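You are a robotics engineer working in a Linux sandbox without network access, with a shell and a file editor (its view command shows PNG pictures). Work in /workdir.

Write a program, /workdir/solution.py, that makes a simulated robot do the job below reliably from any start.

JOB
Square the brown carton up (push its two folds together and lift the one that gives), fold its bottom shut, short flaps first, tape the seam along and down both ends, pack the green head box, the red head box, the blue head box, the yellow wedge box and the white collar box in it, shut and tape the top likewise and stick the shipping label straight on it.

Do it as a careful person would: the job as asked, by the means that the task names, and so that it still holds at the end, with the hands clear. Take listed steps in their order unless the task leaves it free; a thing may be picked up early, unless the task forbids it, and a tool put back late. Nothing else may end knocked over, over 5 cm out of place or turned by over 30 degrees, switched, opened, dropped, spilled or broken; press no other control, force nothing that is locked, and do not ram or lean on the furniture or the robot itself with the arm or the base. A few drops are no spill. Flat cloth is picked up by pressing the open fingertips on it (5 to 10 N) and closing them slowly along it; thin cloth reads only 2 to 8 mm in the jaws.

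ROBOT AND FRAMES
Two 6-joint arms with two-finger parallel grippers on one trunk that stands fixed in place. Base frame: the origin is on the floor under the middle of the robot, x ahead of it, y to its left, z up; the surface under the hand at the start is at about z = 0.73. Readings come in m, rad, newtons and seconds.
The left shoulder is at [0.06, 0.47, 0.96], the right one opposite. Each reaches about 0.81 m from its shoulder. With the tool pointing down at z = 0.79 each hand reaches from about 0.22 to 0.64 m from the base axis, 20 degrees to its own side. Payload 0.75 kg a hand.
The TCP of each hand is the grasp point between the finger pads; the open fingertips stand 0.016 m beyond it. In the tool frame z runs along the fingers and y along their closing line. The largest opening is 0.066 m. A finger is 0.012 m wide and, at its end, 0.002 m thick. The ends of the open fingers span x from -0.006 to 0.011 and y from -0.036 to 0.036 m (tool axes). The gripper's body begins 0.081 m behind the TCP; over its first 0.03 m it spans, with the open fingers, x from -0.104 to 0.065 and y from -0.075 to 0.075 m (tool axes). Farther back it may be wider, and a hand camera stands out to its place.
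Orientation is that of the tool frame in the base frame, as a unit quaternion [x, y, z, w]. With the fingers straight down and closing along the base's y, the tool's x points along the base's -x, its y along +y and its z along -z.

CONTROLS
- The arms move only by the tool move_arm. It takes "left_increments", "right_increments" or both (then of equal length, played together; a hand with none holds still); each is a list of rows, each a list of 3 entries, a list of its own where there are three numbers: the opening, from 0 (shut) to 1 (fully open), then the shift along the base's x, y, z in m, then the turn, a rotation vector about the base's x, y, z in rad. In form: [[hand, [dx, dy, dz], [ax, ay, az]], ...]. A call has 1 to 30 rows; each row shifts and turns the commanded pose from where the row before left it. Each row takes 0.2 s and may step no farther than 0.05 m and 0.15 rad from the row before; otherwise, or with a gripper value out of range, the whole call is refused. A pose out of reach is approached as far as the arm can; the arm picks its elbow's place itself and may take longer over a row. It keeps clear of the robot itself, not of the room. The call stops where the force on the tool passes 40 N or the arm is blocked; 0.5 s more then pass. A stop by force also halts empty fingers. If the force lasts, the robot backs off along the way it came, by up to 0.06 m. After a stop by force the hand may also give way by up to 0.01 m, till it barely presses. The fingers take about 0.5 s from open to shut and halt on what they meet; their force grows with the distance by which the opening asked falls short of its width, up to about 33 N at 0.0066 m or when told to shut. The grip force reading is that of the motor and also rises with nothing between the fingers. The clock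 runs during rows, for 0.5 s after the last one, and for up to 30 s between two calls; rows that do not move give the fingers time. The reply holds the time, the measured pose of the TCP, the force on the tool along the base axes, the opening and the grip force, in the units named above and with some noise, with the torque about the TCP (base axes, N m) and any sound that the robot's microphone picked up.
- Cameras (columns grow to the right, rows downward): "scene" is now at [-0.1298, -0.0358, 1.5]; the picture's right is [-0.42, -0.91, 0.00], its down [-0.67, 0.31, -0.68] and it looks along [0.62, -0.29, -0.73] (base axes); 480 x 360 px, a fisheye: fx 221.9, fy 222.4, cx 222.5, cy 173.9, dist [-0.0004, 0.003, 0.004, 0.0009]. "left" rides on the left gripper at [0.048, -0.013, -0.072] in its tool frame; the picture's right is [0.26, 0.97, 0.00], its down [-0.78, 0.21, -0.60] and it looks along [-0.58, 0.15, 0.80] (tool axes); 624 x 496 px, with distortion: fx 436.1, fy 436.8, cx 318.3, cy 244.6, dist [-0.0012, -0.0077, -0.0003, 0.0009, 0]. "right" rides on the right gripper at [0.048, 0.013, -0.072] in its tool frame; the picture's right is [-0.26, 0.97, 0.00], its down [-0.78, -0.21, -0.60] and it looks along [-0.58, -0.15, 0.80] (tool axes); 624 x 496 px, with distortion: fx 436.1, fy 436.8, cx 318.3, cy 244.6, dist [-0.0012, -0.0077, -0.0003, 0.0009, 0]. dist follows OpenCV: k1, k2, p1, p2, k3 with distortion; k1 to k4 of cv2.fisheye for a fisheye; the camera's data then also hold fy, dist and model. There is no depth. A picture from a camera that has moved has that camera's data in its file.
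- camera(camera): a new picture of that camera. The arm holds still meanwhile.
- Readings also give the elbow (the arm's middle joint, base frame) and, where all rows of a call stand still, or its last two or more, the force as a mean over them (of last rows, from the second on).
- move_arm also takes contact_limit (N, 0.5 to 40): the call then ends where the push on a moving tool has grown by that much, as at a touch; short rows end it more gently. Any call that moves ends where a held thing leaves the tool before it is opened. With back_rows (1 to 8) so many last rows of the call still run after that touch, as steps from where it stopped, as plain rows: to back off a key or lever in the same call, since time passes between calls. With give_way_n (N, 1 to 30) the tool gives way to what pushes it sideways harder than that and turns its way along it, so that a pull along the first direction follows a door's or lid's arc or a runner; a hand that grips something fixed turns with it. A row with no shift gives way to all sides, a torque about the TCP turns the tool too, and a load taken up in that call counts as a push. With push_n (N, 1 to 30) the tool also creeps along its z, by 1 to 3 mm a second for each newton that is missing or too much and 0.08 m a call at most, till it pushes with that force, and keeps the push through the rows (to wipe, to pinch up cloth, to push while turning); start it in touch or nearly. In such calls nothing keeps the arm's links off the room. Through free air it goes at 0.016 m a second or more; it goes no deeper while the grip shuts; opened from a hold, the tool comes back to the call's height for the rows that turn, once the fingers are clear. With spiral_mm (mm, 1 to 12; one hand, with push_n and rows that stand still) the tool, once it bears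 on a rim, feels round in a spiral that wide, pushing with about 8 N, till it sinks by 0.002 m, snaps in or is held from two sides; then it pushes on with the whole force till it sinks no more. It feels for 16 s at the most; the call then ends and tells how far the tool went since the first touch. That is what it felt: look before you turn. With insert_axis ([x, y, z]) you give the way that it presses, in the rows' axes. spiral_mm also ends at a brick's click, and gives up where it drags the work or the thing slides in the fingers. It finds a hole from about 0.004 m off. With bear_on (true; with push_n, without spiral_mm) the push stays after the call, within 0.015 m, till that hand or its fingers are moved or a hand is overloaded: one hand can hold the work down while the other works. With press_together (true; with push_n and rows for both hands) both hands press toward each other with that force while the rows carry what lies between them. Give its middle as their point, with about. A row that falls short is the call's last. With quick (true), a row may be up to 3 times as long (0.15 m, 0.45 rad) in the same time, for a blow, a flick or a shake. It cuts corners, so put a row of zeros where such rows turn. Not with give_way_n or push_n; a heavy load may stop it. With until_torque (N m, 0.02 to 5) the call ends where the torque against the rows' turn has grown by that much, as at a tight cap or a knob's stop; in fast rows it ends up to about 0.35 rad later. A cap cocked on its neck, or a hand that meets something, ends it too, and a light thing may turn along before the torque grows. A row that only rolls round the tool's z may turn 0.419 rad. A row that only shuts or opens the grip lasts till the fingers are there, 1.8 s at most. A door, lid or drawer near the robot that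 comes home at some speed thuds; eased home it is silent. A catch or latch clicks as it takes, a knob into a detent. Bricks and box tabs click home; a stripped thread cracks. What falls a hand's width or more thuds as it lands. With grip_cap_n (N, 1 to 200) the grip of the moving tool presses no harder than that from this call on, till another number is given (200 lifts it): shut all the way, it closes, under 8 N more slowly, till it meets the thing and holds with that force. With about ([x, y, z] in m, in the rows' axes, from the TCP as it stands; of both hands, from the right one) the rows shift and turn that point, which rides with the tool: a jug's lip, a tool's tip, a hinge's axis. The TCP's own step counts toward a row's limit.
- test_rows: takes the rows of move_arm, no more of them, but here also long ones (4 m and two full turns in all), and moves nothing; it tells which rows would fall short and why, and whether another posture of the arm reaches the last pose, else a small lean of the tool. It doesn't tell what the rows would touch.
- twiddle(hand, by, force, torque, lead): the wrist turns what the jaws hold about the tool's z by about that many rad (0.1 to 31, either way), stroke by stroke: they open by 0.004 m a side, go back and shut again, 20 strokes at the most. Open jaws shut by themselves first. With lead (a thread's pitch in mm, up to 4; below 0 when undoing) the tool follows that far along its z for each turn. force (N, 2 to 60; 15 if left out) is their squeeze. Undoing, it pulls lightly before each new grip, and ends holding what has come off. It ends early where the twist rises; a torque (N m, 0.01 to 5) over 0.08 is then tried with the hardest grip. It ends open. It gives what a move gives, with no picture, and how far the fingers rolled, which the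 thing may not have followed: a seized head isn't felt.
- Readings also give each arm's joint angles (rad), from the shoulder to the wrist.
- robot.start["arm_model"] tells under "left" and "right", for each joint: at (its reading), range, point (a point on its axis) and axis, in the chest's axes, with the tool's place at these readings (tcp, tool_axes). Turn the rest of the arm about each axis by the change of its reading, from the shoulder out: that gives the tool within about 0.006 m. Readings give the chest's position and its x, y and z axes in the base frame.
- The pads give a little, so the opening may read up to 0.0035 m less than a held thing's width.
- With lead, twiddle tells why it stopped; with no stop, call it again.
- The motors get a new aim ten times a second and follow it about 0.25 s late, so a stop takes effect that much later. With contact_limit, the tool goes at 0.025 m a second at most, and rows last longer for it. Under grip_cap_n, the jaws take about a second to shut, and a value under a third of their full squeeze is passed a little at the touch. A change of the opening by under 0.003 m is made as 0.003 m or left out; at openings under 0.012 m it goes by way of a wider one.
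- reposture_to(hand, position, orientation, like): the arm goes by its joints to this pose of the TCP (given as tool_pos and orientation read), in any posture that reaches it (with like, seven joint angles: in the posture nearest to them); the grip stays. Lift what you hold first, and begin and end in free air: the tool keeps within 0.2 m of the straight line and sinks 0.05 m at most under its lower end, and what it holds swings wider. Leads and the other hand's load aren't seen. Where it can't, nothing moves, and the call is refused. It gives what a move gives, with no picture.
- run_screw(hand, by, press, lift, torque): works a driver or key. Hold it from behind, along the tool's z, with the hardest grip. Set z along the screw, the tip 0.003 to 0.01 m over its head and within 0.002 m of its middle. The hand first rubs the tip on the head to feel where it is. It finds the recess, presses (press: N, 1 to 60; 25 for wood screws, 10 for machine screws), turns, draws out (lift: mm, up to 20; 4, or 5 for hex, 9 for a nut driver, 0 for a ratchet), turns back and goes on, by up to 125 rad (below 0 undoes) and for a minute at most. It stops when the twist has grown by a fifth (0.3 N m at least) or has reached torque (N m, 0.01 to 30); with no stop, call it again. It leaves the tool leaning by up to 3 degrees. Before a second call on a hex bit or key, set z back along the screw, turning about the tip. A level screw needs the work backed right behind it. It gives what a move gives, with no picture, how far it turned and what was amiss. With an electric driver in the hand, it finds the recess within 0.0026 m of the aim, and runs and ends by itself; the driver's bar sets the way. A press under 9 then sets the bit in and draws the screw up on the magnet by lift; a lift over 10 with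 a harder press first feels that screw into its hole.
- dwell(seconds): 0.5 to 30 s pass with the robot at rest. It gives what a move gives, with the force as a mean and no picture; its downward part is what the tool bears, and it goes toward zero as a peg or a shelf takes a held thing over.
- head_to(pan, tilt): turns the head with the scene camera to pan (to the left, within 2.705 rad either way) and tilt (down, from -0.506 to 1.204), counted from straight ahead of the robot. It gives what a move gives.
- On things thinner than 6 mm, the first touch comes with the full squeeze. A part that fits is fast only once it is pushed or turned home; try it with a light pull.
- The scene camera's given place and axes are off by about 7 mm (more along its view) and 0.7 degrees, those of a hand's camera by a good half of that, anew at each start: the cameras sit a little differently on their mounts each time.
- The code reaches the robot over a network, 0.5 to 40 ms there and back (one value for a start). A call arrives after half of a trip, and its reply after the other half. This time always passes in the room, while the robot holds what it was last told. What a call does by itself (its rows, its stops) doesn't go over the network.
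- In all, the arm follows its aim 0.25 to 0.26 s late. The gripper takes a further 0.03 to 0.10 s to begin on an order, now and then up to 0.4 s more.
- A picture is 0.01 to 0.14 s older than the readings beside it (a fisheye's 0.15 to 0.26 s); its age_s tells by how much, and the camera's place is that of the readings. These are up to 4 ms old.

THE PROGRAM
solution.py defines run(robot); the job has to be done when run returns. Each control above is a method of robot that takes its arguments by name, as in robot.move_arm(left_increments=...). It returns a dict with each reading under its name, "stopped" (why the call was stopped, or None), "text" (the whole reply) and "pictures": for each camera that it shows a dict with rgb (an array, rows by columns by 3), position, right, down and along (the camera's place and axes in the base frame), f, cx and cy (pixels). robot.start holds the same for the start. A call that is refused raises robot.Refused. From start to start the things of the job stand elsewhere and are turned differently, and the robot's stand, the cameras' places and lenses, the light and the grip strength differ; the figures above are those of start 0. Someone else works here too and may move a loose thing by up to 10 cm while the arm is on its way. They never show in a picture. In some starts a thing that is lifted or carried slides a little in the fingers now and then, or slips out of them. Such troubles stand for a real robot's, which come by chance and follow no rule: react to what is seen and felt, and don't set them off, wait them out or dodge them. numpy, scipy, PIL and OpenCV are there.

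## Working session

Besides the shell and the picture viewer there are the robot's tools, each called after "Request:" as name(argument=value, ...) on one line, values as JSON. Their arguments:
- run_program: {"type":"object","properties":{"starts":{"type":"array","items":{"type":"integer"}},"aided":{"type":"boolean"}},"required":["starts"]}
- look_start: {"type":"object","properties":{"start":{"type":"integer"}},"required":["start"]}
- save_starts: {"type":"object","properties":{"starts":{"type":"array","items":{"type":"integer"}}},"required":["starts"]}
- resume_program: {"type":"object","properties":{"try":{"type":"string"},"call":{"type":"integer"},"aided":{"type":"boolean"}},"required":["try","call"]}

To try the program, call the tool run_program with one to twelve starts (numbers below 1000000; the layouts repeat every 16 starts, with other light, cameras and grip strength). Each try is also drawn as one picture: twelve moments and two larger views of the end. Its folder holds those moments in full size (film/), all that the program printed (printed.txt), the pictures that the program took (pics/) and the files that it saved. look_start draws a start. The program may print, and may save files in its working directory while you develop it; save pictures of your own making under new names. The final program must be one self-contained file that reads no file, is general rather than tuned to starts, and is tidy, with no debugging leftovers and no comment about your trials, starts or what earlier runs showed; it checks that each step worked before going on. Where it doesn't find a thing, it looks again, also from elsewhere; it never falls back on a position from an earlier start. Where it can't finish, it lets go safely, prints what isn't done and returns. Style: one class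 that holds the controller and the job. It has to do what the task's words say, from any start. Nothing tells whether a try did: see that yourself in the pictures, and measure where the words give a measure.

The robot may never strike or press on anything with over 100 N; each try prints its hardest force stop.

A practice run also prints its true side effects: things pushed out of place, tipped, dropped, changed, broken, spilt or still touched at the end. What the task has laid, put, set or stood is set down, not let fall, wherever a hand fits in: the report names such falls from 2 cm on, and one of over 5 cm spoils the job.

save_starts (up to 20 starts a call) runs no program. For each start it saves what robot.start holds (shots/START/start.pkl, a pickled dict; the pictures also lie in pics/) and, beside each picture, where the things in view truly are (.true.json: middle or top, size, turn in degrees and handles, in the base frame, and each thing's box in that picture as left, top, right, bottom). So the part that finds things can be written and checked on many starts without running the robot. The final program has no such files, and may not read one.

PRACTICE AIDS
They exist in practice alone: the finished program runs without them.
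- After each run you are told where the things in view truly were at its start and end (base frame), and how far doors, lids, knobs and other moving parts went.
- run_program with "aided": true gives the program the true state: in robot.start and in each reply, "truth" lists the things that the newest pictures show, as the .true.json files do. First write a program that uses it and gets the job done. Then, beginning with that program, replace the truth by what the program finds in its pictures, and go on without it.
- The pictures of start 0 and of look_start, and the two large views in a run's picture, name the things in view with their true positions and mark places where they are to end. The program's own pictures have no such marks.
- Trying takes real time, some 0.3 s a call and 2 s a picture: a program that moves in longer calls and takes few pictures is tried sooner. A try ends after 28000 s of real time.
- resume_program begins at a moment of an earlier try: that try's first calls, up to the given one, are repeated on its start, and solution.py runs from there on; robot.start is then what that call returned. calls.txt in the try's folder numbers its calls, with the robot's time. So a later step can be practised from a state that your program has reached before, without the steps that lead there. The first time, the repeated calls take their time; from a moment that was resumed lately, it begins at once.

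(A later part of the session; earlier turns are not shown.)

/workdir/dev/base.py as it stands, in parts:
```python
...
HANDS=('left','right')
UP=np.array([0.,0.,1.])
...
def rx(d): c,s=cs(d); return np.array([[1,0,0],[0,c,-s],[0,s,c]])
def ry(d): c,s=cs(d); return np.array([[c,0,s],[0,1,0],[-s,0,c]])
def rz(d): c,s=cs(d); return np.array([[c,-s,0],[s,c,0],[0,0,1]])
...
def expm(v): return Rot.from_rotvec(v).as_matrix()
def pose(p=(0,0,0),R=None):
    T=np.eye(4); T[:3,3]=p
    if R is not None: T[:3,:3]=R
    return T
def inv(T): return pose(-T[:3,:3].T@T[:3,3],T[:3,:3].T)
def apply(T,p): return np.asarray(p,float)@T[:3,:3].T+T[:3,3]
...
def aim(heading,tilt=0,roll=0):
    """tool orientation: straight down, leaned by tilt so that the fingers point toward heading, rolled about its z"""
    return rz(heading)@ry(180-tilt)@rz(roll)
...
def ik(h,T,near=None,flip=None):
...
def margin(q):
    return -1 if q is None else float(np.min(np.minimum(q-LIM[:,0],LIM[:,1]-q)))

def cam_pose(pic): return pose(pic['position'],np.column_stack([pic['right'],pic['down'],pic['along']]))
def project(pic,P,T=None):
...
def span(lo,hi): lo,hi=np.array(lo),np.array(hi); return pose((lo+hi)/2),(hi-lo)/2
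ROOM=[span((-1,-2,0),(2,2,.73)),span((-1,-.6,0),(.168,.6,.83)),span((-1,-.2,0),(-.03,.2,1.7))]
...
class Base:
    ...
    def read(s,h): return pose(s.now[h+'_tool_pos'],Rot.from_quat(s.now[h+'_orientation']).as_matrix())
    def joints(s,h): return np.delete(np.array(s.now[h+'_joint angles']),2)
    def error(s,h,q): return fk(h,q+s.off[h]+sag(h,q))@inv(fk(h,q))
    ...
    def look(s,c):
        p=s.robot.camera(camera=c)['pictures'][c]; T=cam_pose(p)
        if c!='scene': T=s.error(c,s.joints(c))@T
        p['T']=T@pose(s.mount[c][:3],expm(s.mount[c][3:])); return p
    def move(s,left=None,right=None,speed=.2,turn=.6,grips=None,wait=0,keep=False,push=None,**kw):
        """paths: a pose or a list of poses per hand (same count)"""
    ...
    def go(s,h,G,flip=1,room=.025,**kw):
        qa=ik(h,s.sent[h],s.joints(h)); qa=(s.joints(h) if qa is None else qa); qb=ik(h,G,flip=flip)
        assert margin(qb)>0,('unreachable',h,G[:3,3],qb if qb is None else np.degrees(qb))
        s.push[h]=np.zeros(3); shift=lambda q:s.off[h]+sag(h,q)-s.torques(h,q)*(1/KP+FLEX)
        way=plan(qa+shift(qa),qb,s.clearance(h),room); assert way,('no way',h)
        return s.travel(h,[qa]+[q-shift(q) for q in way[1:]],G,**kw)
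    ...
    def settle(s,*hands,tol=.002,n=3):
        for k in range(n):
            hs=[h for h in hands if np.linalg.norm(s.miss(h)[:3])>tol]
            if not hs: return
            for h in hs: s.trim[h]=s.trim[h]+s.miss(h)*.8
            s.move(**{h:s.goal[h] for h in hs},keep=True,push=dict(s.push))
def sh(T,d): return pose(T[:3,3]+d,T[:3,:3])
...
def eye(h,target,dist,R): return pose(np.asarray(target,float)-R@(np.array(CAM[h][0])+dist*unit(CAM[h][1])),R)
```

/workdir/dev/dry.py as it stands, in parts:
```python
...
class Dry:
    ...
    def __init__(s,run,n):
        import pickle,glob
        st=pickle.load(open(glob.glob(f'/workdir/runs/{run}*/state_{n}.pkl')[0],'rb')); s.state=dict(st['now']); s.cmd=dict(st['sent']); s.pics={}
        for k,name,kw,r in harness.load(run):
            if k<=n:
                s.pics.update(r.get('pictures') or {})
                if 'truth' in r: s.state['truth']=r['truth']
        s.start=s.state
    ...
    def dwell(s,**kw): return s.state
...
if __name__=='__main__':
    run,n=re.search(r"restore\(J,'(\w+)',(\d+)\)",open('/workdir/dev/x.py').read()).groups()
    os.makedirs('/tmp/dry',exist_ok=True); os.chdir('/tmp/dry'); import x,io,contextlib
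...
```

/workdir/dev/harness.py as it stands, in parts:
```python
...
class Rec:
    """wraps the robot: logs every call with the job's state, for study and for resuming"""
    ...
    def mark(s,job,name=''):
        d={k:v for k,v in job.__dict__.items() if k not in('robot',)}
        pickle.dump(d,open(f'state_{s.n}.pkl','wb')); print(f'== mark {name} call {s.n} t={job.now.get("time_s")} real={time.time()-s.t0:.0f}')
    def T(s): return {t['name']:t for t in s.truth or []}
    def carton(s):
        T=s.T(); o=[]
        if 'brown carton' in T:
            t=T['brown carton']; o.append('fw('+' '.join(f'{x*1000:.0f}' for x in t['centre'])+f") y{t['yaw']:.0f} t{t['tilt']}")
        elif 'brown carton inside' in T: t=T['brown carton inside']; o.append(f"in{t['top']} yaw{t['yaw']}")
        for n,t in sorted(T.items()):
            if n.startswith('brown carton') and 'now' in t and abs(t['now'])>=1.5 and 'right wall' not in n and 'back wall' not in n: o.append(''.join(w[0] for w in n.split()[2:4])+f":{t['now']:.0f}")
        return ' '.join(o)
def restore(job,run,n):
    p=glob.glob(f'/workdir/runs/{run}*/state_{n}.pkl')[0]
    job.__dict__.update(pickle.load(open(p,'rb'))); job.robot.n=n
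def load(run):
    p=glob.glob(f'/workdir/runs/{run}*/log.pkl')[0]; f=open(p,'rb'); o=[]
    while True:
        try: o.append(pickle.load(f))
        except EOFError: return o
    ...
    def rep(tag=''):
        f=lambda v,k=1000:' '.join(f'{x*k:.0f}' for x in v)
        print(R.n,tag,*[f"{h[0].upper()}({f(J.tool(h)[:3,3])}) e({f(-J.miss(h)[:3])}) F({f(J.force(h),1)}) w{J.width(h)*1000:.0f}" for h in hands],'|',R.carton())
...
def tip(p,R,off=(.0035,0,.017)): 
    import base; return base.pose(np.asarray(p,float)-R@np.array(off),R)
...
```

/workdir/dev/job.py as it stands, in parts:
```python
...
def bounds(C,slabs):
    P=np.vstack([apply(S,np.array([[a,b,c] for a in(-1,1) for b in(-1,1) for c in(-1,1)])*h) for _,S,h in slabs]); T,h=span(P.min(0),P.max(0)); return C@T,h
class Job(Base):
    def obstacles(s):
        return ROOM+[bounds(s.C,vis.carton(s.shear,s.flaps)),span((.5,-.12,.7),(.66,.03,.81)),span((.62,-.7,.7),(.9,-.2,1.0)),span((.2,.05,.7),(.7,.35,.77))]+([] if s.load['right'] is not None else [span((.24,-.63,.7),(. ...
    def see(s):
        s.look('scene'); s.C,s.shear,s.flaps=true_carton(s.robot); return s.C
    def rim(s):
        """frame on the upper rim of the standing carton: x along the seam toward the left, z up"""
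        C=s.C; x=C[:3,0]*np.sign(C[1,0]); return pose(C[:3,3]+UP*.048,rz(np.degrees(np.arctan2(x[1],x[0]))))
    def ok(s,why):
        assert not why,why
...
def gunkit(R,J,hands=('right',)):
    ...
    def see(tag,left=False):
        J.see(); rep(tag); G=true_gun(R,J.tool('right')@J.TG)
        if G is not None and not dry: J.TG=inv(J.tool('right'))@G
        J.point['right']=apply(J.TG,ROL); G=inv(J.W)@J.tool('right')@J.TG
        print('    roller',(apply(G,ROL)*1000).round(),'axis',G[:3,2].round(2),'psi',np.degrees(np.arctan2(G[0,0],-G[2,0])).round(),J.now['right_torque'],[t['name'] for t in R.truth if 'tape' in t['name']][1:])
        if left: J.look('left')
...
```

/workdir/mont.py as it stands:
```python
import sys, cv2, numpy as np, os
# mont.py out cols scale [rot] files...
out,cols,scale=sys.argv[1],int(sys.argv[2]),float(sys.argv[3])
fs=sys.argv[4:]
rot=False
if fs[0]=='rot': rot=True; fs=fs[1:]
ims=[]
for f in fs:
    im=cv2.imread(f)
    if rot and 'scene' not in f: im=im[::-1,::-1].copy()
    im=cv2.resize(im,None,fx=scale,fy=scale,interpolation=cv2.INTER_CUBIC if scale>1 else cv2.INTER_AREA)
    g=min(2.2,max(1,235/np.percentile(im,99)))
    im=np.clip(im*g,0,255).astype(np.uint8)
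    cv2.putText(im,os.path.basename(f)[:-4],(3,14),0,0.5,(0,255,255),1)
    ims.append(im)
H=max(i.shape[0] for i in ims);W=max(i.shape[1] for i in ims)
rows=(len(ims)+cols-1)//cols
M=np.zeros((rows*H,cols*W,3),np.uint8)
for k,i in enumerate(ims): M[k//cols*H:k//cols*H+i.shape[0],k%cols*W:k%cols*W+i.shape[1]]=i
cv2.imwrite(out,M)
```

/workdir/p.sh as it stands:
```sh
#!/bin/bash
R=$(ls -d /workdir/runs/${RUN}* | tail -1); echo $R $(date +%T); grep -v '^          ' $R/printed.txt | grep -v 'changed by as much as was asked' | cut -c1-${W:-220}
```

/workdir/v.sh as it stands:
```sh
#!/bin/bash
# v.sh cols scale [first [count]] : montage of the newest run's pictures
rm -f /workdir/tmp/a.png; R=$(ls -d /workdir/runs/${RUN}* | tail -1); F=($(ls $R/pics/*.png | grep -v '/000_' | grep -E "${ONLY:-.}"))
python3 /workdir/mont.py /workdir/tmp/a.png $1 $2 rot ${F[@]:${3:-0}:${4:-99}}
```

Request:
resume_program(try="runs/044_start0", call=223, aided=true)

```text
start 0: the program ran to its end; ended at 483 s after 70 calls; force stops 0; side effects: order carton back bottom is still touched; order gun is still touched; picture: runs/050_start0/film.png
truly, at the start (base frame, m): brown carton middle [0.355, -0.14, 0.732], turned -90.0 degrees; green head box middle [0.464, 0.138, 0.745], turned -101.0 degrees; brown carton inside top [0.313, -0.14, 0.808], turned -90.0 degrees; red head box middle [0.269, 0.167, 0.746], turned -108.0 degrees; blue head box middle [0.437, 0.229, 0.747], turned -171.0 degrees; yellow wedge box middle [0.625, 0.069, 0.745], turned 177.0 degrees; white collar box middle [0.55, 0.196, 0.744], turned 10.0 degrees; shipping label middle [0.585, -0.045, 0.805], turned -90.0 degrees; brown carton left wall middle [0.355, -0.105, 0.738],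 turned to 2.0 degrees (shut 90.0, open 0.0); brown carton left bottom flap middle [0.273, -0.105, 0.738], turned to 0.0 degrees (shut 90.0, open 0.0); brown carton front bottom flap middle [0.269, -0.14, 0.732], turned to 0.0 degrees (shut 90.0, open 0.0); brown carton left top flap middle [0.437, -0.105, 0.738], turned to 0.0 degrees (shut 90.0, open 0.0); brown carton back bottom flap middle [0.269, -0.29, 0.741], turned to 0.0 degrees (shut 90.0, open 0.0); brown carton back wall middle [0.355, -0.29, 0.741], turned to 178.0 degrees (shut 90.0, open 0.0); brown carton front top flap middle [0.441, -0.14, 0.732], turned to 0.0 degrees (shut 90.0, open 0.0); brown carton back top flap middle [0.441, -0.29, 0.741], turned to 0.0 degrees (shut 90.0, open 0.0)
truly, at the end (base frame, m): brown carton middle [0.266, -0.171, 0.854], turned -87.0 degrees; green head box middle [0.464, 0.138, 0.745], turned -101.0 degrees; red head box middle [0.269, 0.167, 0.746], turned -108.0 degrees; blue head box middle [0.437, 0.229, 0.747], turned -171.0 degrees; yellow wedge box middle [0.625, 0.069, 0.745], turned 177.0 degrees; white collar box middle [0.55, 0.196, 0.744], turned 10.0 degrees; red tape gun middle [0.335, -0.035, 1.007], turned -87.0 degrees; brown carton left bottom flap middle [0.338, -0.097, 0.895], turned to 94.4 degrees (shut 90.0, open 0.0); brown carton left wall middle [0.338, -0.059, 0.854], turned to 87.5 degrees (shut 90.0, open 0.0); brown carton back bottom flap middle [0.382, -0.172, 0.902], turned to 90.4 degrees (shut 90.0, open 0.0); brown carton back wall middle [0.42, -0.171, 0.854], turned to 92.5 degrees (shut 90.0, open 0.0); brown carton front bottom flap middle [0.304, -0.17, 0.902], turned to 90.4 degrees (shut 90.0, open 0.0); brown carton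 left top flap middle [0.338, -0.059, 0.771], turned to -0.0 degrees (shut 90.0, open 0.0); brown carton right wall middle [0.348, -0.283, 0.854], turned to 87.5 degrees (shut 90.0, open 0.0); brown carton front top flap middle [0.266, -0.171, 0.768], turned to -0.2 degrees (shut 90.0, open 0.0); label feeder middle [0.611, -0.045, 0.767], turned -90.0 degrees
truly, parts that move: brown carton left wall turns from 90 (shut) to 0 (open) degrees: 2 at the start, 2 to 87.5 on the way, 87.5 at the end; brown carton left bottom flap turns from 90 (shut) to 0 (open) degrees: 0 at the start, 0 to 94.5 on the way, 94.4 at the end; brown carton front bottom flap turns from 90 (shut) to 0 (open) degrees: 0 at the start, 0 to 90.4 on the way, 90.4 at the end; brown carton left top flap turns from 90 (shut) to 0 (open) degrees: 0 at the start, 0 to 0 on the way, -0 at the end; brown carton back bottom flap turns from 90 (shut) to 0 (open) degrees: 0 at the start, 0 to 90.4 on the way, 90.4 at the end; brown carton back wall turns from 90 (shut) to 0 (open) degrees: 178 at the start, 92.5 to 178 on the way, 92.5 at the end; brown carton front top flap turns from 90 (shut) to 0 (open) degrees: 0 at the start, -0.9 to 0.9 on the way, -0.2 at the end; brown carton back top flap turns from 90 (shut) to 0 (open) degrees: 0 at the start, 0 to 2.4 on the way, 1.6 at the end
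R(340 -9 1071) e(1 2 -3) F(1 12 -0) w22 | C(343 -171 854) x(-4 100 -0) z(0 -0 -100) sh87.5 fb90 bb90 lb94
    roller [132.  -0. -15.] axis [0.04 1.   0.  ] psi -18.0 [0.84, 0.1, 0.11] []
   [286] heard: snap
287 -0.025 L(405 -71 920) e(1 2 6) F(1 0 19) w8 R(342 -10 1059) e(3 -1 -1) F(0 9 -1) w23 | C(343 -171 854) x(-4 100 -0) z(0 -0 -100) sh87.5 fb90 bb90 lb94
    roller [132.  -4. -28.] axis [ 0.05  1.   -0.02] psi -17.0 [0.86, 0.13, -0.06] []
289 -0.04 L(405 -71 920) e(1 2 6) F(0 0 20) w8 R(342 -8 1049) e(2 1 4) F(2 13 1) w24 | C(343 -171 854) x(-4 100 0) z(-0 0 -100) sh87.5 fb90 bb90 lb94
    roller [133.  -5. -38.] axis [ 0.03  1.   -0.02] psi -18.0 [1.12, -0.07, -0.08] []
292 -0.06 L(405 -71 920) e(1 2 6) F(0 -1 19) w8 R(341 -4 1044) e(1 5 19) F(2 16 9) w24 | C(343 -171 854) x(-5 100 0) z(-0 0 -100) sh87.5 fb90 bb90 lb94
    roller [134.  -3. -42.] axis [ 0.05  1.   -0.02] psi -19.0 [0.9, 0.04, -0.16] []
# [  77.   32.   66.  -62.   84. -114.]
== mark  call 293 t=482.8 real=185
                                                                                                                                                                                                                                                                                                                                                                                                                                                                                                                                                                                                                                                                                                                                                                                                                                                                                                                                                                                                                                                                                                                                                                                                                                                                                                                                                                                                                                                          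                                                                                                  .
```

```bash
cd /workdir; ./p.sh; ONLY='left|right' ./v.sh 3 0.7
```

```text
/workdir/runs/050_start0 12:39:46
234 carried L(317 1 895) e(-0 -0 5) F(2 -1 -2) w0 R(349 -340 882) e(2 1 -8) F(2 1 -2) w0 | C(340 -167 854) x(-4 100 0) z(0 0 -100) sh87.5 fb90 bb90 lb94
== mark  call 236 t=412.4 real=30
/workdir/dev/harness.py:94: RuntimeWarning: invalid value encountered in arccos
  return np.r_[(p-Hd)/.0005,(c-C)/.0005,(np.degrees(np.arccos(M[2,2]))-t['tilt'])/.5,(2*e-np.diff(t['foot_top_z']))/.002,x[3:]/.3]
[[ 0.9822 -0.1878  0.      0.3174]
 [ 0.1878  0.9822  0.     -0.5798]
 [-0.     -0.      1.      0.759 ]]
249 gun L(336 -87 984) e(-1 0 -3) F(0 1 1) w66 R(367 -571 753) e(-2 -0 -1) F(-3 1 -0) w22 | C(340 -167 854) x(-4 100 0) z(0 0 -100) sh87.5 fb90 bb90 lb94
== mark  call 249 t=433.9 real=58
253 up L(335 -85 921) e(-2 3 2) F(-1 5 22) w66 R(418 -561 980) e(-4 -1 -5) F(-5 0 -6) w22 | C(344 -171 854) x(-4 100 -0) z(-0 -0 -100) sh87.5 fb90 bb90 bt2 lb94
    roller [-411. -144.  -86.] axis [ 0.12 -0.91  0.4 ] psi 5.0 [-0.06, 0.04, 0.02] []
255 near L(335 -85 921) e(-2 3 2) F(-1 4 21) w66 R(357 -357 1032) e(0 0 -2) F(2 2 -3) w22 | C(344 -171 854) x(-4 100 -0) z(-0 -0 -100) sh87.5 fb90 bb90 bt2 lb94
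    roller [-154.   -0.  -52.] axis [0.   1.   0.02] psi 1.0 [0.17, -0.02, -0.01] []
== mark  call 258 t=450.4 real=102
260 wall L(335 -85 921) e(-2 3 2) F(-0 6 21) w66 R(348 -325 1019) e(-4 1 -5) F(-1 -8 -4) w22 | C(344 -171 854) x(-4 100 -0) z(-0 -0 -100) sh87.5 fb90 bb90 bt2 lb94
    roller [-130.    4.  -67.] axis [-0.  1. -0.] psi -3.0 [-0.92, 0.0, -0.03] []
   [261] heard: rip
   [262] heard: rip
266 corner L(335 -85 921) e(-2 3 2) F(-0 5 20) w66 R(352 -300 1105) e(0 3 -1) F(1 1 -6) w22 | C(344 -171 854) x(-4 100 -0) z(-0 -0 -100) sh87.5 fb90 bb90 bt2 lb94
    roller [-96.  -6.  20.] axis [ 0.03  1.   -0.02] psi 1.0 [0.09, 0.0, 0.06] []
   [268] heard: rip, rip
269 top L(335 -85 921) e(-2 3 2) F(-0 4 21) w66 R(350 -216 1103) e(3 -5 3) F(-0 -4 7) w22 | C(344 -171 854) x(-4 100 -0) z(-0 -0 -100) sh87.5 fb90 bb90 bt2 lb94
    roller [-12.  -1.  16.] axis [-0.02  1.   -0.  ] psi 1.0 [0.23, 0.06, 0.09] []
   [276] heard: rip, rip
277 top L(405 -71 920) e(1 3 6) F(1 0 19) w8 R(347 -99 1102) e(4 -4 1) F(-0 -4 4) w22 | C(343 -171 854) x(-4 100 -0) z(0 -0 -100) sh87.5 fb90 bb90 bt2 lb94
    roller [105.  -0.  16.] axis [-0.    1.    0.02] psi 1.0 [0.23, 0.04, 0.07] []
== mark  call 278 t=473.6 real=159
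282 over L(405 -71 920) e(1 2 6) F(0 -0 19) w8 R(340 6 1078) e(1 0 -2) F(-1 -5 -5) w22 | C(343 -171 854) x(-4 100 -0) z(0 -0 -100) sh87.5 fb90 bb90 lb94
    roller [141.   1.  -7.] axis [-0.03  1.    0.02] psi -20.0 [0.24, 0.05, -0.01] []
== mark  call 283 t=478.5 real=171
285 -0.01 L(405 -71 920) e(1 2 6) F(1 -0 20) w8 R(340 -9 1071) e(1 2 -3) F(1 12 -0) w22 | C(343 -171 854) x(-4 100 -0) z(0 -0 -100) sh87.5 fb90 bb90 lb94
    roller [132.  -0. -15.] axis [0.04 1.   0.  ] psi -18.0 [0.84, 0.1, 0.11] []
   [286] heard: snap
287 -0.025 L(405 -71 920) e(1 2 6) F(1 0 19) w8 R(342 -10 1059) e(3 -1 -1) F(0 9 -1) w23 | C(343 -171 854) x(-4 100 -0) z(0 -0 -100) sh87.5 fb90 bb90 lb94
    roller [132.  -4. -28.] axis [ 0.05  1.   -0.02] psi -17.0 [0.86, 0.13, -0.06] []
289 -0.04 L(405 -71 920) e(1 2 6) F(0 0 20) w8 R(342 -8 1049) e(2 1 4) F(2 13 1) w24 | C(343 -171 854) x(-4 100 0) z(-0 0 -100) sh87.5 fb90 bb90 lb94
    roller [133.  -5. -38.] axis [ 0.03  1.   -0.02] psi -18.0 [1.12, -0.07, -0.08] []
292 -0.06 L(405 -71 920) e(1 2 6) F(0 -1 19) w8 R(341 -4 1044) e(1 5 19) F(2 16 9) w24 | C(343 -171 854) x(-5 100 0) z(-0 0 -100) sh87.5 fb90 bb90 lb94
    roller [134.  -3. -42.] axis [ 0.05  1.   -0.02] psi -19.0 [0.9, 0.04, -0.16] []
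# [  77.   32.   66.  -62.   84. -114.]
== mark  call 293 t=482.8 real=185
```

View /workdir/tmp/a.png

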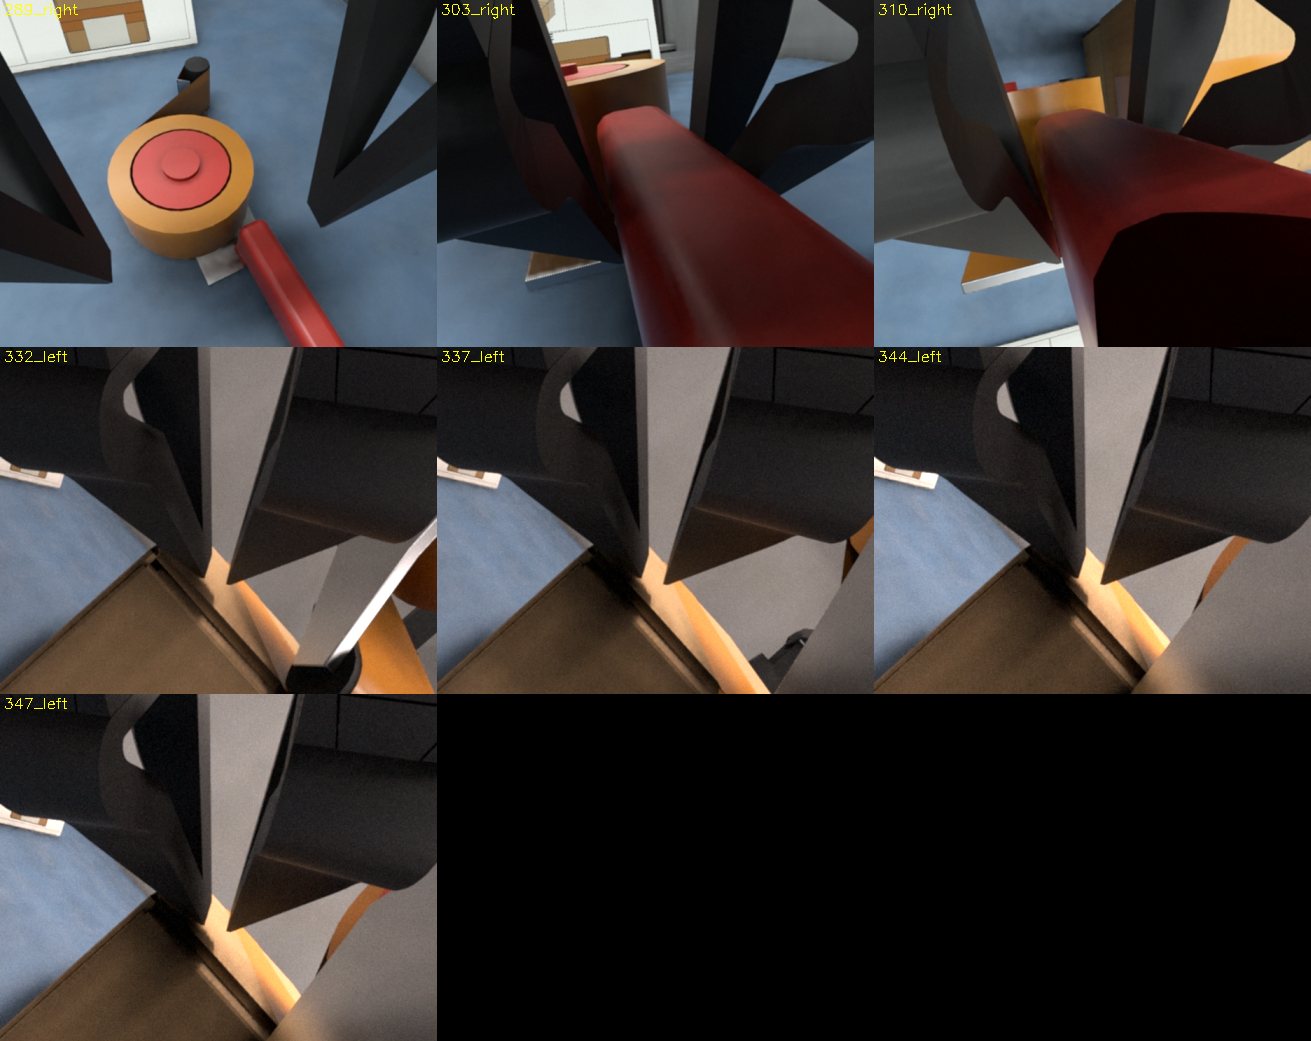

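```bash
cd /workdir; cat > dev/x.py <<'EOF'
from job import *
def run(robot):
    R=Rec(robot); J=Job(R); restore(J,'050',293); rep,at,see=gunkit(R,J,HANDS); t=J.W[:3,0]
    J.ok(J.move(right=at(.15,-.04,-18),speed=.05,keep=True)); J.ok(J.move(right=[at(.15,.05,0),at(-.05,.07,0)],keep=True))
    J.ok(J.move(left=sh(J.goal['left'],UP*.04+t*.06),grips={'left':1}))
    J.ok(J.go('left',eye('left',apply(J.W,[.1135,0,-.03]),.2,J.W[:3,:3]@aim(180,35,0)))); J.look('left'); R.mark(J)
EOF
python3 dev/dry.py 2>&1| tail -3; python3 - <<'EOF'
import sys; sys.path.insert(0,'dev')
from job import *
import pickle
L=load('050'); st=pickle.load(open('runs/050_start0/state_236.pkl','rb'))
class D: start=st['now']
J=Job(D); J.__dict__.update(st)
p=[r for n,k,kw,r in L if n==236][0]['pictures']['right']; T=J.error('right',J.joints('right'))@cam_pose(p)@pose(J.mount['right'][:3],expm(J.mount['right'][3:]))
G=pose([.3174,-.5798,.759],rz(10.82)); S=2500; u,v=np.meshgrid(np.arange(.28,.04,-1/S),np.arange(.1,-.07,-1/S),indexing='ij'); o=[]
for z in (.025,-.027):
    px=project(p,apply(G,np.column_stack([u.ravel(),v.ravel(),np.full(u.size,z)])),T).astype(np.float32)
    im=cv2.remap(np.ascontiguousarray(p['rgb'][:,:,::-1]),px[:,0].reshape(u.shape),px[:,1].reshape(u.shape),cv2.INTER_CUBIC); im=np.clip(im*1.4,0,255).astype(np.uint8)
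    for a in np.arange(.06,.28,.02): y=int((.28-a)*S); cv2.line(im,(0,y),(12,y),(0,255,255)); cv2.putText(im,f'{a*1000:.0f}',(14,y+4),0,.35,(0,255,255))
    for a in np.arange(-.06,.1,.02): x=int((.1-a)*S); cv2.line(im,(x,0),(x,12),(0,255,255)); cv2.putText(im,f'{a*1000:.0f}',(x-8,24),0,.35,(0,255,255))
    for c,r in (((.231,-.0326),.014),((.1285,.026),.052)): cv2.circle(im,(int((.1-c[1])*S),int((.28-c[0])*S)),int(r*S),(0,255,0))
    o.append(im)
cv2.imwrite('tmp/b.png',np.hstack(o))
EOF
```

```text
dry ok
```

Request:
resume_program(try="runs/050_start0", call=293, aided=true)

```text
start 0: the program ran to its end; ended at 483 s after 5 calls; force stops 0; side effects: order carton front bottom is still touched; picture: runs/051_start0/film.png
truly, at the start (base frame, m): brown carton middle [0.355, -0.14, 0.732], turned -90.0 degrees; green head box middle [0.464, 0.138, 0.745], turned -101.0 degrees; brown carton inside top [0.313, -0.14, 0.808], turned -90.0 degrees; red head box middle [0.269, 0.167, 0.746], turned -108.0 degrees; blue head box middle [0.437, 0.229, 0.747], turned -171.0 degrees; yellow wedge box middle [0.625, 0.069, 0.745], turned 177.0 degrees; white collar box middle [0.55, 0.196, 0.744], turned 10.0 degrees; shipping label middle [0.585, -0.045, 0.805], turned -90.0 degrees; brown carton left wall middle [0.355, -0.105, 0.738], turned to 2.0 degrees (shut 90.0, open 0.0); brown carton left bottom flap middle [0.273, -0.105, 0.738], turned to 0.0 degrees (shut 90.0, open 0.0); brown carton front bottom flap middle [0.269, -0.14, 0.732], turned to 0.0 degrees (shut 90.0, open 0.0); brown carton left top flap middle [0.437, -0.105, 0.738], turned to 0.0 degrees (shut 90.0, open 0.0); brown carton back bottom flap middle [0.269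, -0.29, 0.741], turned to 0.0 degrees (shut 90.0, open 0.0); brown carton back wall middle [0.355, -0.29, 0.741], turned to 178.0 degrees (shut 90.0, open 0.0); brown carton front top flap middle [0.441, -0.14, 0.732], turned to 0.0 degrees (shut 90.0, open 0.0); brown carton back top flap middle [0.441, -0.29, 0.741], turned to 0.0 degrees (shut 90.0, open 0.0)
truly, at the end (base frame, m): brown carton middle [0.248, -0.023, 0.854], turned -79.0 degrees; brown carton inside top [0.323, -0.009, 0.897], turned -79.0 degrees; red head box middle [0.269, 0.167, 0.746], turned -108.0 degrees; blue head box middle [0.437, 0.229, 0.747], turned -171.0 degrees; yellow wedge box middle [0.625, 0.069, 0.745], turned 177.0 degrees; white collar box middle [0.55, 0.196, 0.744], turned 10.0 degrees; shipping label middle [0.585, -0.045, 0.805], turned -90.0 degrees; brown carton left bottom flap middle [0.308, 0.061, 0.895], turned to 94.4 degrees (shut 90.0, open 0.0); brown carton back bottom flap middle [0.362, -0.008, 0.902], turned to 90.4 degrees (shut 90.0, open 0.0); brown carton front bottom flap middle [0.285, -0.016, 0.902], turned to 90.3 degrees (shut 90.0, open 0.0); brown carton back wall middle [0.4, -0.001, 0.855], turned to 92.5 degrees (shut 90.0, open 0.0); brown carton right wall middle [0.345, -0.122, 0.855], turned to 87.5 degrees (shut 90.0, open 0.0); brown carton front top flap middle [0.249, -0.023, 0.768], turned to 1.9 degrees (shut 90.0, open 0.0); red tape gun middle [0.356, -0.388, 0.759], turned 3.0 degrees; label feeder middle [0.611, -0.045, 0.767], turned -90.0 degrees
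truly, parts that move: brown carton left wall turns from 90 (shut) to 0 (open) degrees: 2 at the start, 2 to 87.5 on the way, 87.5 at the end; brown carton left bottom flap turns from 90 (shut) to 0 (open) degrees: 0 at the start, 0 to 94.5 on the way, 94.4 at the end; brown carton front bottom flap turns from 90 (shut) to 0 (open) degrees: 0 at the start, 0 to 90.4 on the way, 90.3 at the end; brown carton left top flap turns from 90 (shut) to 0 (open) degrees: 0 at the start, 0 to 0 on the way, -0 at the end; brown carton back bottom flap turns from 90 (shut) to 0 (open) degrees: 0 at the start, 0 to 90.4 on the way, 90.4 at the end; brown carton back wall turns from 90 (shut) to 0 (open) degrees: 178 at the start, 92.5 to 178 on the way, 92.5 at the end; brown carton front top flap turns from 90 (shut) to 0 (open) degrees: 0 at the start, -1.9 to 1.9 on the way, 1.9 at the end; brown carton back top flap turns from 90 (shut) to 0 (open) degrees: 0 at the start, 0 to 2.1 on the way, 2.1 at the end
== mark  call 298 t=482.8 real=11
                                                                                                                                                                                                                                                                                                                                                                                                                                                                                                                                                                                                                                                                                                                                                                                                                                                                                                                                                                                                                                                                                                                                                                                                                                                                                                                                                                                                      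                                                                                                                                                      .
```

```bash
cd /workdir; ./p.sh; python3 - <<'EOF'
import cv2,glob,numpy as np
a=cv2.imread(sorted(glob.glob(sorted(glob.glob('runs/0*'))[-1]+'/pics/*left.png'))[-1])[::-1,::-1]; b=cv2.imread('tmp/b.png'); a=cv2.resize(np.clip(a*1.5,0,255).astype(np.uint8),(int(624*b.shape[0]/496),b.shape[0])); cv2.imwrite('tmp/a.png',np.hstack([b,a]))
EOF
```

```text
/workdir/runs/051_start0 12:43:37
== mark  call 298 t=482.8 real=11
```

View /workdir/tmp/a.png

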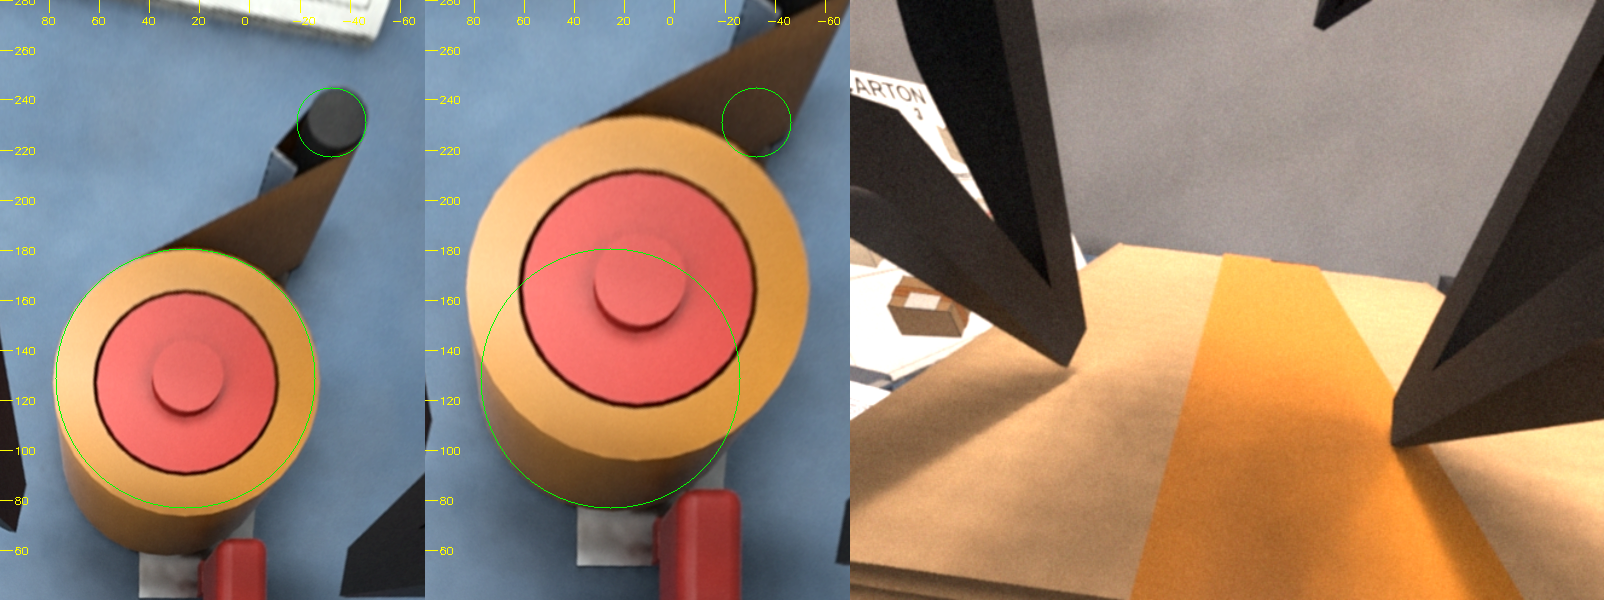

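```bash
cd /workdir; cat > dev/x.py <<'EOF'
from job import *
BOX={'green head box':(.092,.03,.03,3),'red head box':(.098,.033,.033,4),'blue head box':(.104,.035,.035,5),'yellow wedge box':(.07,.04,.03,1),'white collar box':(.08,.045,.028,1)}
def run(robot):
    R=Rec(robot); J=Job(R); restore(J,'048',238); rep,at,see=gunkit(R,J,HANDS); dry='Dry' in str(robot); J.W=J.rim()
    S={'left':1,'right':-1}
    def outer(h,a,r=.047):
        f=np.radians(a); return J.W@tip([0,S[h]*(.077+r*np.sin(f)-.006*np.cos(f)),r*np.cos(f)+.003*np.sin(f)],aim(180 if h=='left' else 0,32,0))
    def F(h,a,r=.047): f=np.radians(a); return J.W[:3,:3]@[0,S[h]*np.cos(f),-np.sin(f)]*(.05+.23*f)/r
    J.ok(J.move(**{h:sh(J.goal[h],UP*.08) for h in HANDS}))
    for h in HANDS: J.ok(J.go(h,sh(outer(h,-20),UP*.06)))
    J.ok(J.move(**{h:outer(h,-15) for h in HANDS},speed=.1)); J.settle(*HANDS); J.see(); rep('in')
    for a in (15,35,55,75):
        J.ok(J.move(**{h:outer(h,a) for h in HANDS},speed=.05,keep=True,push={h:F(h,a) for h in HANDS})); J.settle(*HANDS,tol=.005,n=2); rep(a)
    R.dwell(seconds=12); J.see()
    J.ok(J.move(**{h:[outer(h,55),outer(h,25),sh(outer(h,10),UP*.06)] for h in HANDS},speed=.06,keep=True)); J.see(); rep('free')
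    J.ok(J.go('right',pose([.33,-.42,1.0],aim(0,0,0)))); R.mark(J)
    boxes={k:R.T().get(k) for k in BOX}; print(boxes)
    for name,lane,lean,floor in (('green head box',.052,20,.737),('red head box',-.0505,-20,.737),('blue head box',0,0,.737)):
        L,w,hh,m=BOX[name]; t=boxes[name]; B=pose(t['centre'],rz(t['yaw'])); up=(.022 if lean else .031)-hh/2
        opts=[B@pose([0,0,up],aim(a,20,0)) for a in (0,180)]; G=max(opts,key=lambda G:margin(ik('left',G,flip=1))); print('#',name,[margin(ik('left',G,flip=1)) for G in opts])
        J.grip['left']=(w+.022)/.066; J.ok(J.go('left',sh(G,UP*.06))); J.settle('left'); J.ok(J.move(left=G,speed=.08,keep=True)); J.settle('left',n=2)
        J.ok(J.move(grips={'left':0},wait=4,keep=True)); J.weight['left']=np.r_[0,0,0,m]; J.ok(J.move(left=sh(G,UP*.05),speed=.1,keep=True)); rep('lifted')
        J.load['left']=np.array([[*apply(inv(G)@B,[x,0,0]),.024] for x in (-L/2+.015,0,L/2-.015)])
        J.see(); J.W=J.rim(); s=np.sign(lean)
        P=J.W@pose([.01,lane-s*w/2,floor-J.W[2,3]],rx(lean))@pose([0,s*w/2,hh/2+up],aim(180,20,0)); top=sh(P,UP*(.15-P[2,3]+.78)-J.W[:3,1]*s*.015)
        J.ok(J.go('left',top)); J.settle('left'); J.ok(J.move(left=[sh(P,UP*.05-J.W[:3,1]*s*.015),sh(P,UP*.012)],speed=.1,keep=True)); J.settle('left'); rep('low'); J.look('left')
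        J.ok(J.move(left=sh(P,-UP*.002),speed=.04,keep=True)); J.weight['left']=np.zeros(4); J.ok(J.move(left=P,keep=True)); rep('down')
        J.ok(J.move(grips={'left':(w+.008)/.066},wait=3,keep=True)); J.load['left']=None
        J.ok(J.move(left=[sh(P,UP*.04),top],speed=.1,keep=True)); J.look('left'); J.see(); rep('out'); t=R.T().get(name)
        if t: print('   ',(apply(inv(J.rim()),t['centre'])*1000).round(),t['yaw'],t['tilt'])
        R.mark(J)
EOF
python3 - <<'EOF'
s=open('/workdir/dev/job.py').read()
s=s.replace("return ROOM+[bounds(s.C,vis.carton(s.shear,s.flaps)),span((.5,-.12,.7),(.66,.03,.81)),span((.62,-.7,.7),(.9,-.2,1.0)),span((.2,.05,.7),(.7,.35,.77))]","return ROOM+[bounds(s.C,vis.carton(s.shear,s.flaps)),span((.5,-.12,.7),(.66,.03,.81)),span((.62,-.7,.7),(.9,-.2,1.0)),span((.2,.05,.7),(.7,.35,.766))]")
open('/workdir/dev/job.py','w').write(s)
EOF
python3 dev/dry.py 2>&1| tail -6
```

```text
    J.ok(J.go('left',top)); J.settle('left'); J.ok(J.move(left=[sh(P,UP*.05-J.W[:3,1]*s*.015),sh(P,UP*.012)],speed=.1,keep=True)); J.settle('left'); rep('low'); J.look('left')
         ~~~~^^^^^^^^^^^^
  File "/workdir/dev/base.py", line 218, in go
    assert margin(qb)>0,('unreachable',h,G[:3,3],qb if qb is None else np.degrees(qb))
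           ^^^^^^^^^^^^
AssertionError: ('unreachable', 'left', array([ 0.3121, -0.1191,  0.93  ]), None)
```

```bash
cd /workdir; python3 - <<'EOF'
s=open('/workdir/dev/x.py').read()
s=s.replace("top=sh(P,UP*(.15-P[2,3]+.78)-J.W[:3,1]*s*.015)","lift=lambda z,t:sh(P,UP*(z-P[2,3])-J.W[:3,1]*s*.015)@pose(R=ry(-t)); top=lift(.935,20); mid=lift(.86,4)")
s=s.replace("left=[sh(P,UP*.05-J","left=[mid,sh(P,UP*.05-J").replace("[sh(P,UP*.04),top]","[sh(P,UP*.04),mid,top]")
open('/workdir/dev/x.py','w').write(s)
EOF
python3 dev/dry.py 2>&1| tail -6
```

```text
  File "/workdir/dev/harness.py", line 10, in call
    r=fn(**kw); s.n+=1
  File "/workdir/dev/dry.py", line 23, in move_arm
    assert margin(q)>0,('DRY out of reach',h,i,T[:3,3],None if q is None else np.degrees(q).round())
           ^^^^^^^^^^^
AssertionError: ('DRY out of reach', 'left', 4, array([ 0.3113, -0.1208,  0.8483]), array([ 58.,  71.,  15.,  29.,  84., -29.]))
```

```bash
cd /workdir; python3 - <<'EOF'
s=open('/workdir/dev/x.py').read()
s=s.replace("    S={'left':1,'right':-1}\n","""    S={'left':1,'right':-1}; N=lambda W,o:W@tip([-.1135-o,0,-.04],aim(0,60,0)); to=pose([.33,-.075,J.W[2,3]],rz(97))
    J.ok(J.move(left=sh(J.goal['left'],UP*.1+Y*.06))); J.grip['right']=1; J.ok(J.go('right',N(J.W,.02))); J.ok(J.move(right=[N(J.W,0),N(to,0)],speed=.05)); J.ok(J.move(right=N(to,.03),grips={'right':0})); J.see(); rep('nudged')
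    if dry: J.see=lambda:0; J.C=to@pose([0,0,-.048])
    J.W=J.rim()
""").replace("top=lift(.935,20)","top=lift(.935,12)")
open('/workdir/dev/x.py','w').write(s)
EOF
python3 dev/dry.py 2>&1| tail -6
```

```text
    J.ok(J.go('right',pose([.33,-.42,1.0],aim(0,0,0)))); R.mark(J)
                                                         ~~~~~~^^^
  File "/workdir/dev/harness.py", line 20, in mark
    pickle.dump(d,open(f'state_{s.n}.pkl','wb')); print(f'== mark {name} call {s.n} t={job.now.get("time_s")} real={time.time()-s.t0:.0f}')
    ~~~~~~~~~~~^^^^^^^^^^^^^^^^^^^^^^^^^^^^^^^^^
AttributeError: Can't get local object 'run.<locals>.<lambda>'
```

```bash
cd /workdir; sed -i 's/J.see=lambda:0/Job.see=lambda s:0/' dev/x.py; python3 dev/dry.py 2>&1| tail -6
```

```text
dry ok
# green head box [0.4146861018356731, 0.20209579986952408]
# red head box [0.7603351179940755, 0.49346846479291306]
# blue head box [0.4144174052874656, 0.6575247596296243]
```

Request:
resume_program(try="runs/048_start0", call=238, aided=true)

```text
start 0: the program ran to its end; ended at 541 s after 98 calls; force stops 0; side effects: none; picture: runs/052_start0/film.png
truly, at the start (base frame, m): brown carton middle [0.355, -0.14, 0.732], turned -90.0 degrees; green head box middle [0.464, 0.138, 0.745], turned -101.0 degrees; brown carton inside top [0.313, -0.14, 0.808], turned -90.0 degrees; red head box middle [0.269, 0.167, 0.746], turned -108.0 degrees; blue head box middle [0.437, 0.229, 0.747], turned -171.0 degrees; yellow wedge box middle [0.625, 0.069, 0.745], turned 177.0 degrees; white collar box middle [0.55, 0.196, 0.744], turned 10.0 degrees; shipping label middle [0.585, -0.045, 0.805], turned -90.0 degrees; brown carton left wall middle [0.355, -0.105, 0.738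], turned to 2.0 degrees (shut 90.0, open 0.0); brown carton left bottom flap middle [0.273, -0.105, 0.738], turned to 0.0 degrees (shut 90.0, open 0.0); brown carton front bottom flap middle [0.269, -0.14, 0.732], turned to 0.0 degrees (shut 90.0, open 0.0); brown carton left top flap middle [0.437, -0.105, 0.738], turned to 0.0 degrees (shut 90.0, open 0.0); brown carton back bottom flap middle [0.269, -0.29, 0.741], turned to 0.0 degrees (shut 90.0, open 0.0); brown carton back wall middle [0.355, -0.29, 0.741], turned to 178.0 degrees (shut 90.0, open 0.0); brown carton front top flap middle [0.441, -0.14, 0.732], turned to 0.0 degrees (shut 90.0, open 0.0); brown carton back top flap middle [0.441, -0.29, 0.741], turned to 0.0 degrees (shut 90.0, open 0.0)
truly, at the end (base frame, m): brown carton middle [0.426, -0.064, 0.78], turned -81.0 degrees; brown carton inside top [0.35, -0.076, 0.738], turned -81.0 degrees; red head box middle [0.399, -0.062, 0.754], turned -84.0 degrees; blue head box middle [0.349, -0.071, 0.755], turned 99.0 degrees; yellow wedge box middle [0.625, 0.069, 0.745], turned 177.0 degrees; white collar box middle [0.55, 0.196, 0.744], turned 10.0 degrees; brown carton back top flap middle [0.248, -0.099, 0.854], turned to -46.5 degrees (shut 90.0, open 0.0); brown carton left top flap middle [0.332, 0.031, 0.862], turned to -0.0 degrees (shut 90.0, open 0.0); brown carton front top flap middle [0.454, -0.059, 0.853], turned to -48.4 degrees (shut 90.0, open 0.0); brown carton right top flap middle [0.368, -0.19, 0.862], turned to -0.0 degrees (shut 90.0, open 0.0); brown carton back wall middle [0.275, -0.094, 0.78], turned to 92.5 degrees (shut 90.0, open 0.0); brown carton left wall middle [0.332, 0.031, 0.78], turned to 87.5 degrees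 (shut 90.0, open 0.0); brown carton right wall middle [0.368, -0.19, 0.78], turned to 87.5 degrees (shut 90.0, open 0.0); brown carton front bottom flap middle [0.388, -0.07, 0.732], turned to 90.2 degrees (shut 90.0, open 0.0); brown carton left bottom flap middle [0.34, -0.006, 0.736], turned to 89.9 degrees (shut 90.0, open 0.0); brown carton right bottom flap middle [0.361, -0.152, 0.736], turned to 89.9 degrees (shut 90.0, open 0.0)
truly, parts that move: brown carton left wall turns from 90 (shut) to 0 (open) degrees: 2 at the start, 2 to 87.5 on the way, 87.5 at the end; brown carton left bottom flap turns from 90 (shut) to 0 (open) degrees: 0 at the start, 0 to 94.5 on the way, 89.9 at the end; brown carton front bottom flap turns from 90 (shut) to 0 (open) degrees: 0 at the start, 0 to 90.4 on the way, 90.2 at the end; brown carton left top flap turns from 90 (shut) to 0 (open) degrees: 0 at the start, 0 to 0 on the way, -0 at the end; brown carton back bottom flap turns from 90 (shut) to 0 (open) degrees: 0 at the start, 0 to 90.4 on the way, 90 at the end; brown carton back wall turns from 90 (shut) to 0 (open) degrees: 178 at the start, 92.5 to 178 on the way, 92.5 at the end; brown carton front top flap turns from 90 (shut) to 0 (open) degrees: 0 at the start, -83.9 to 0.6 on the way, -48.4 at the end; brown carton back top flap turns from 90 (shut) to 0 (open) degrees: 0 at the start, -80.1 to 0.6 on the way, -46.5 at the end
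-68 922) e(3 -3 -13) F(3 -6 -0) w41 R(328 -419 996) e(-2 1 -4) F(-1 1 -1) w0 | C(350 -79 780) x(-16 99 0) z(-0 -0 100) sh87.5 fb90 ft-48 bb90 bt-46 lb90
    [ 10. -47. -74.] -82.0 0
== mark  call 313 t=514.2 real=160
# blue head box [0.4144174052874656, 0.6575247596296243]
321 lifted L(434 234 796) e(-3 5 -15) F(0 -0 -8) w35 R(328 -419 996) e(-2 1 -4) F(-1 -0 -0) w0 | C(350 -79 780) x(-16 99 0) z(-0 -0 100) sh87.5 fb90 ft-48 bb90 lb90
329 low L(349 -69 779) e(1 0 -1) F(-1 4 -4) w35 R(328 -420 996) e(-2 0 -4) F(0 1 0) w0 | C(350 -79 780) x(-16 99 0) z(0 -0 100) sh87.5 fb90 ft-48 rb90 bb90 bt-46 lb90
332 down L(349 -69 764) e(0 1 -4) F(0 -2 -1) w35 R(328 -420 996) e(-2 0 -4) F(1 0 1) w0 | C(350 -79 780) x(-16 99 0) z(0 -0 100) sh87.5 fb90 ft-48 rb90 bb90 lb90
336 out L(346 -75 918) e(-2 -6 -17) F(4 -5 -0) w43 R(328 -420 996) e(-2 0 -4) F(0 0 -0) w0 | C(350 -79 780) x(-16 99 0) z(-0 -0 100) sh87.5 fb90 ft-48 rb90 bt-46 lb90
    [  8.  -0. -73.] 99.0 0
== mark  call 336 t=540.5 real=197
                                                                                                                                                                                                                                                                                                                                                                                                                                                                                                                                                                                                                                                                                                                                                                                                                                                                                                                                                                                                                                                                                                                                                                                                                                                                                                                                                                                                                                                          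                                                                                                  .
```

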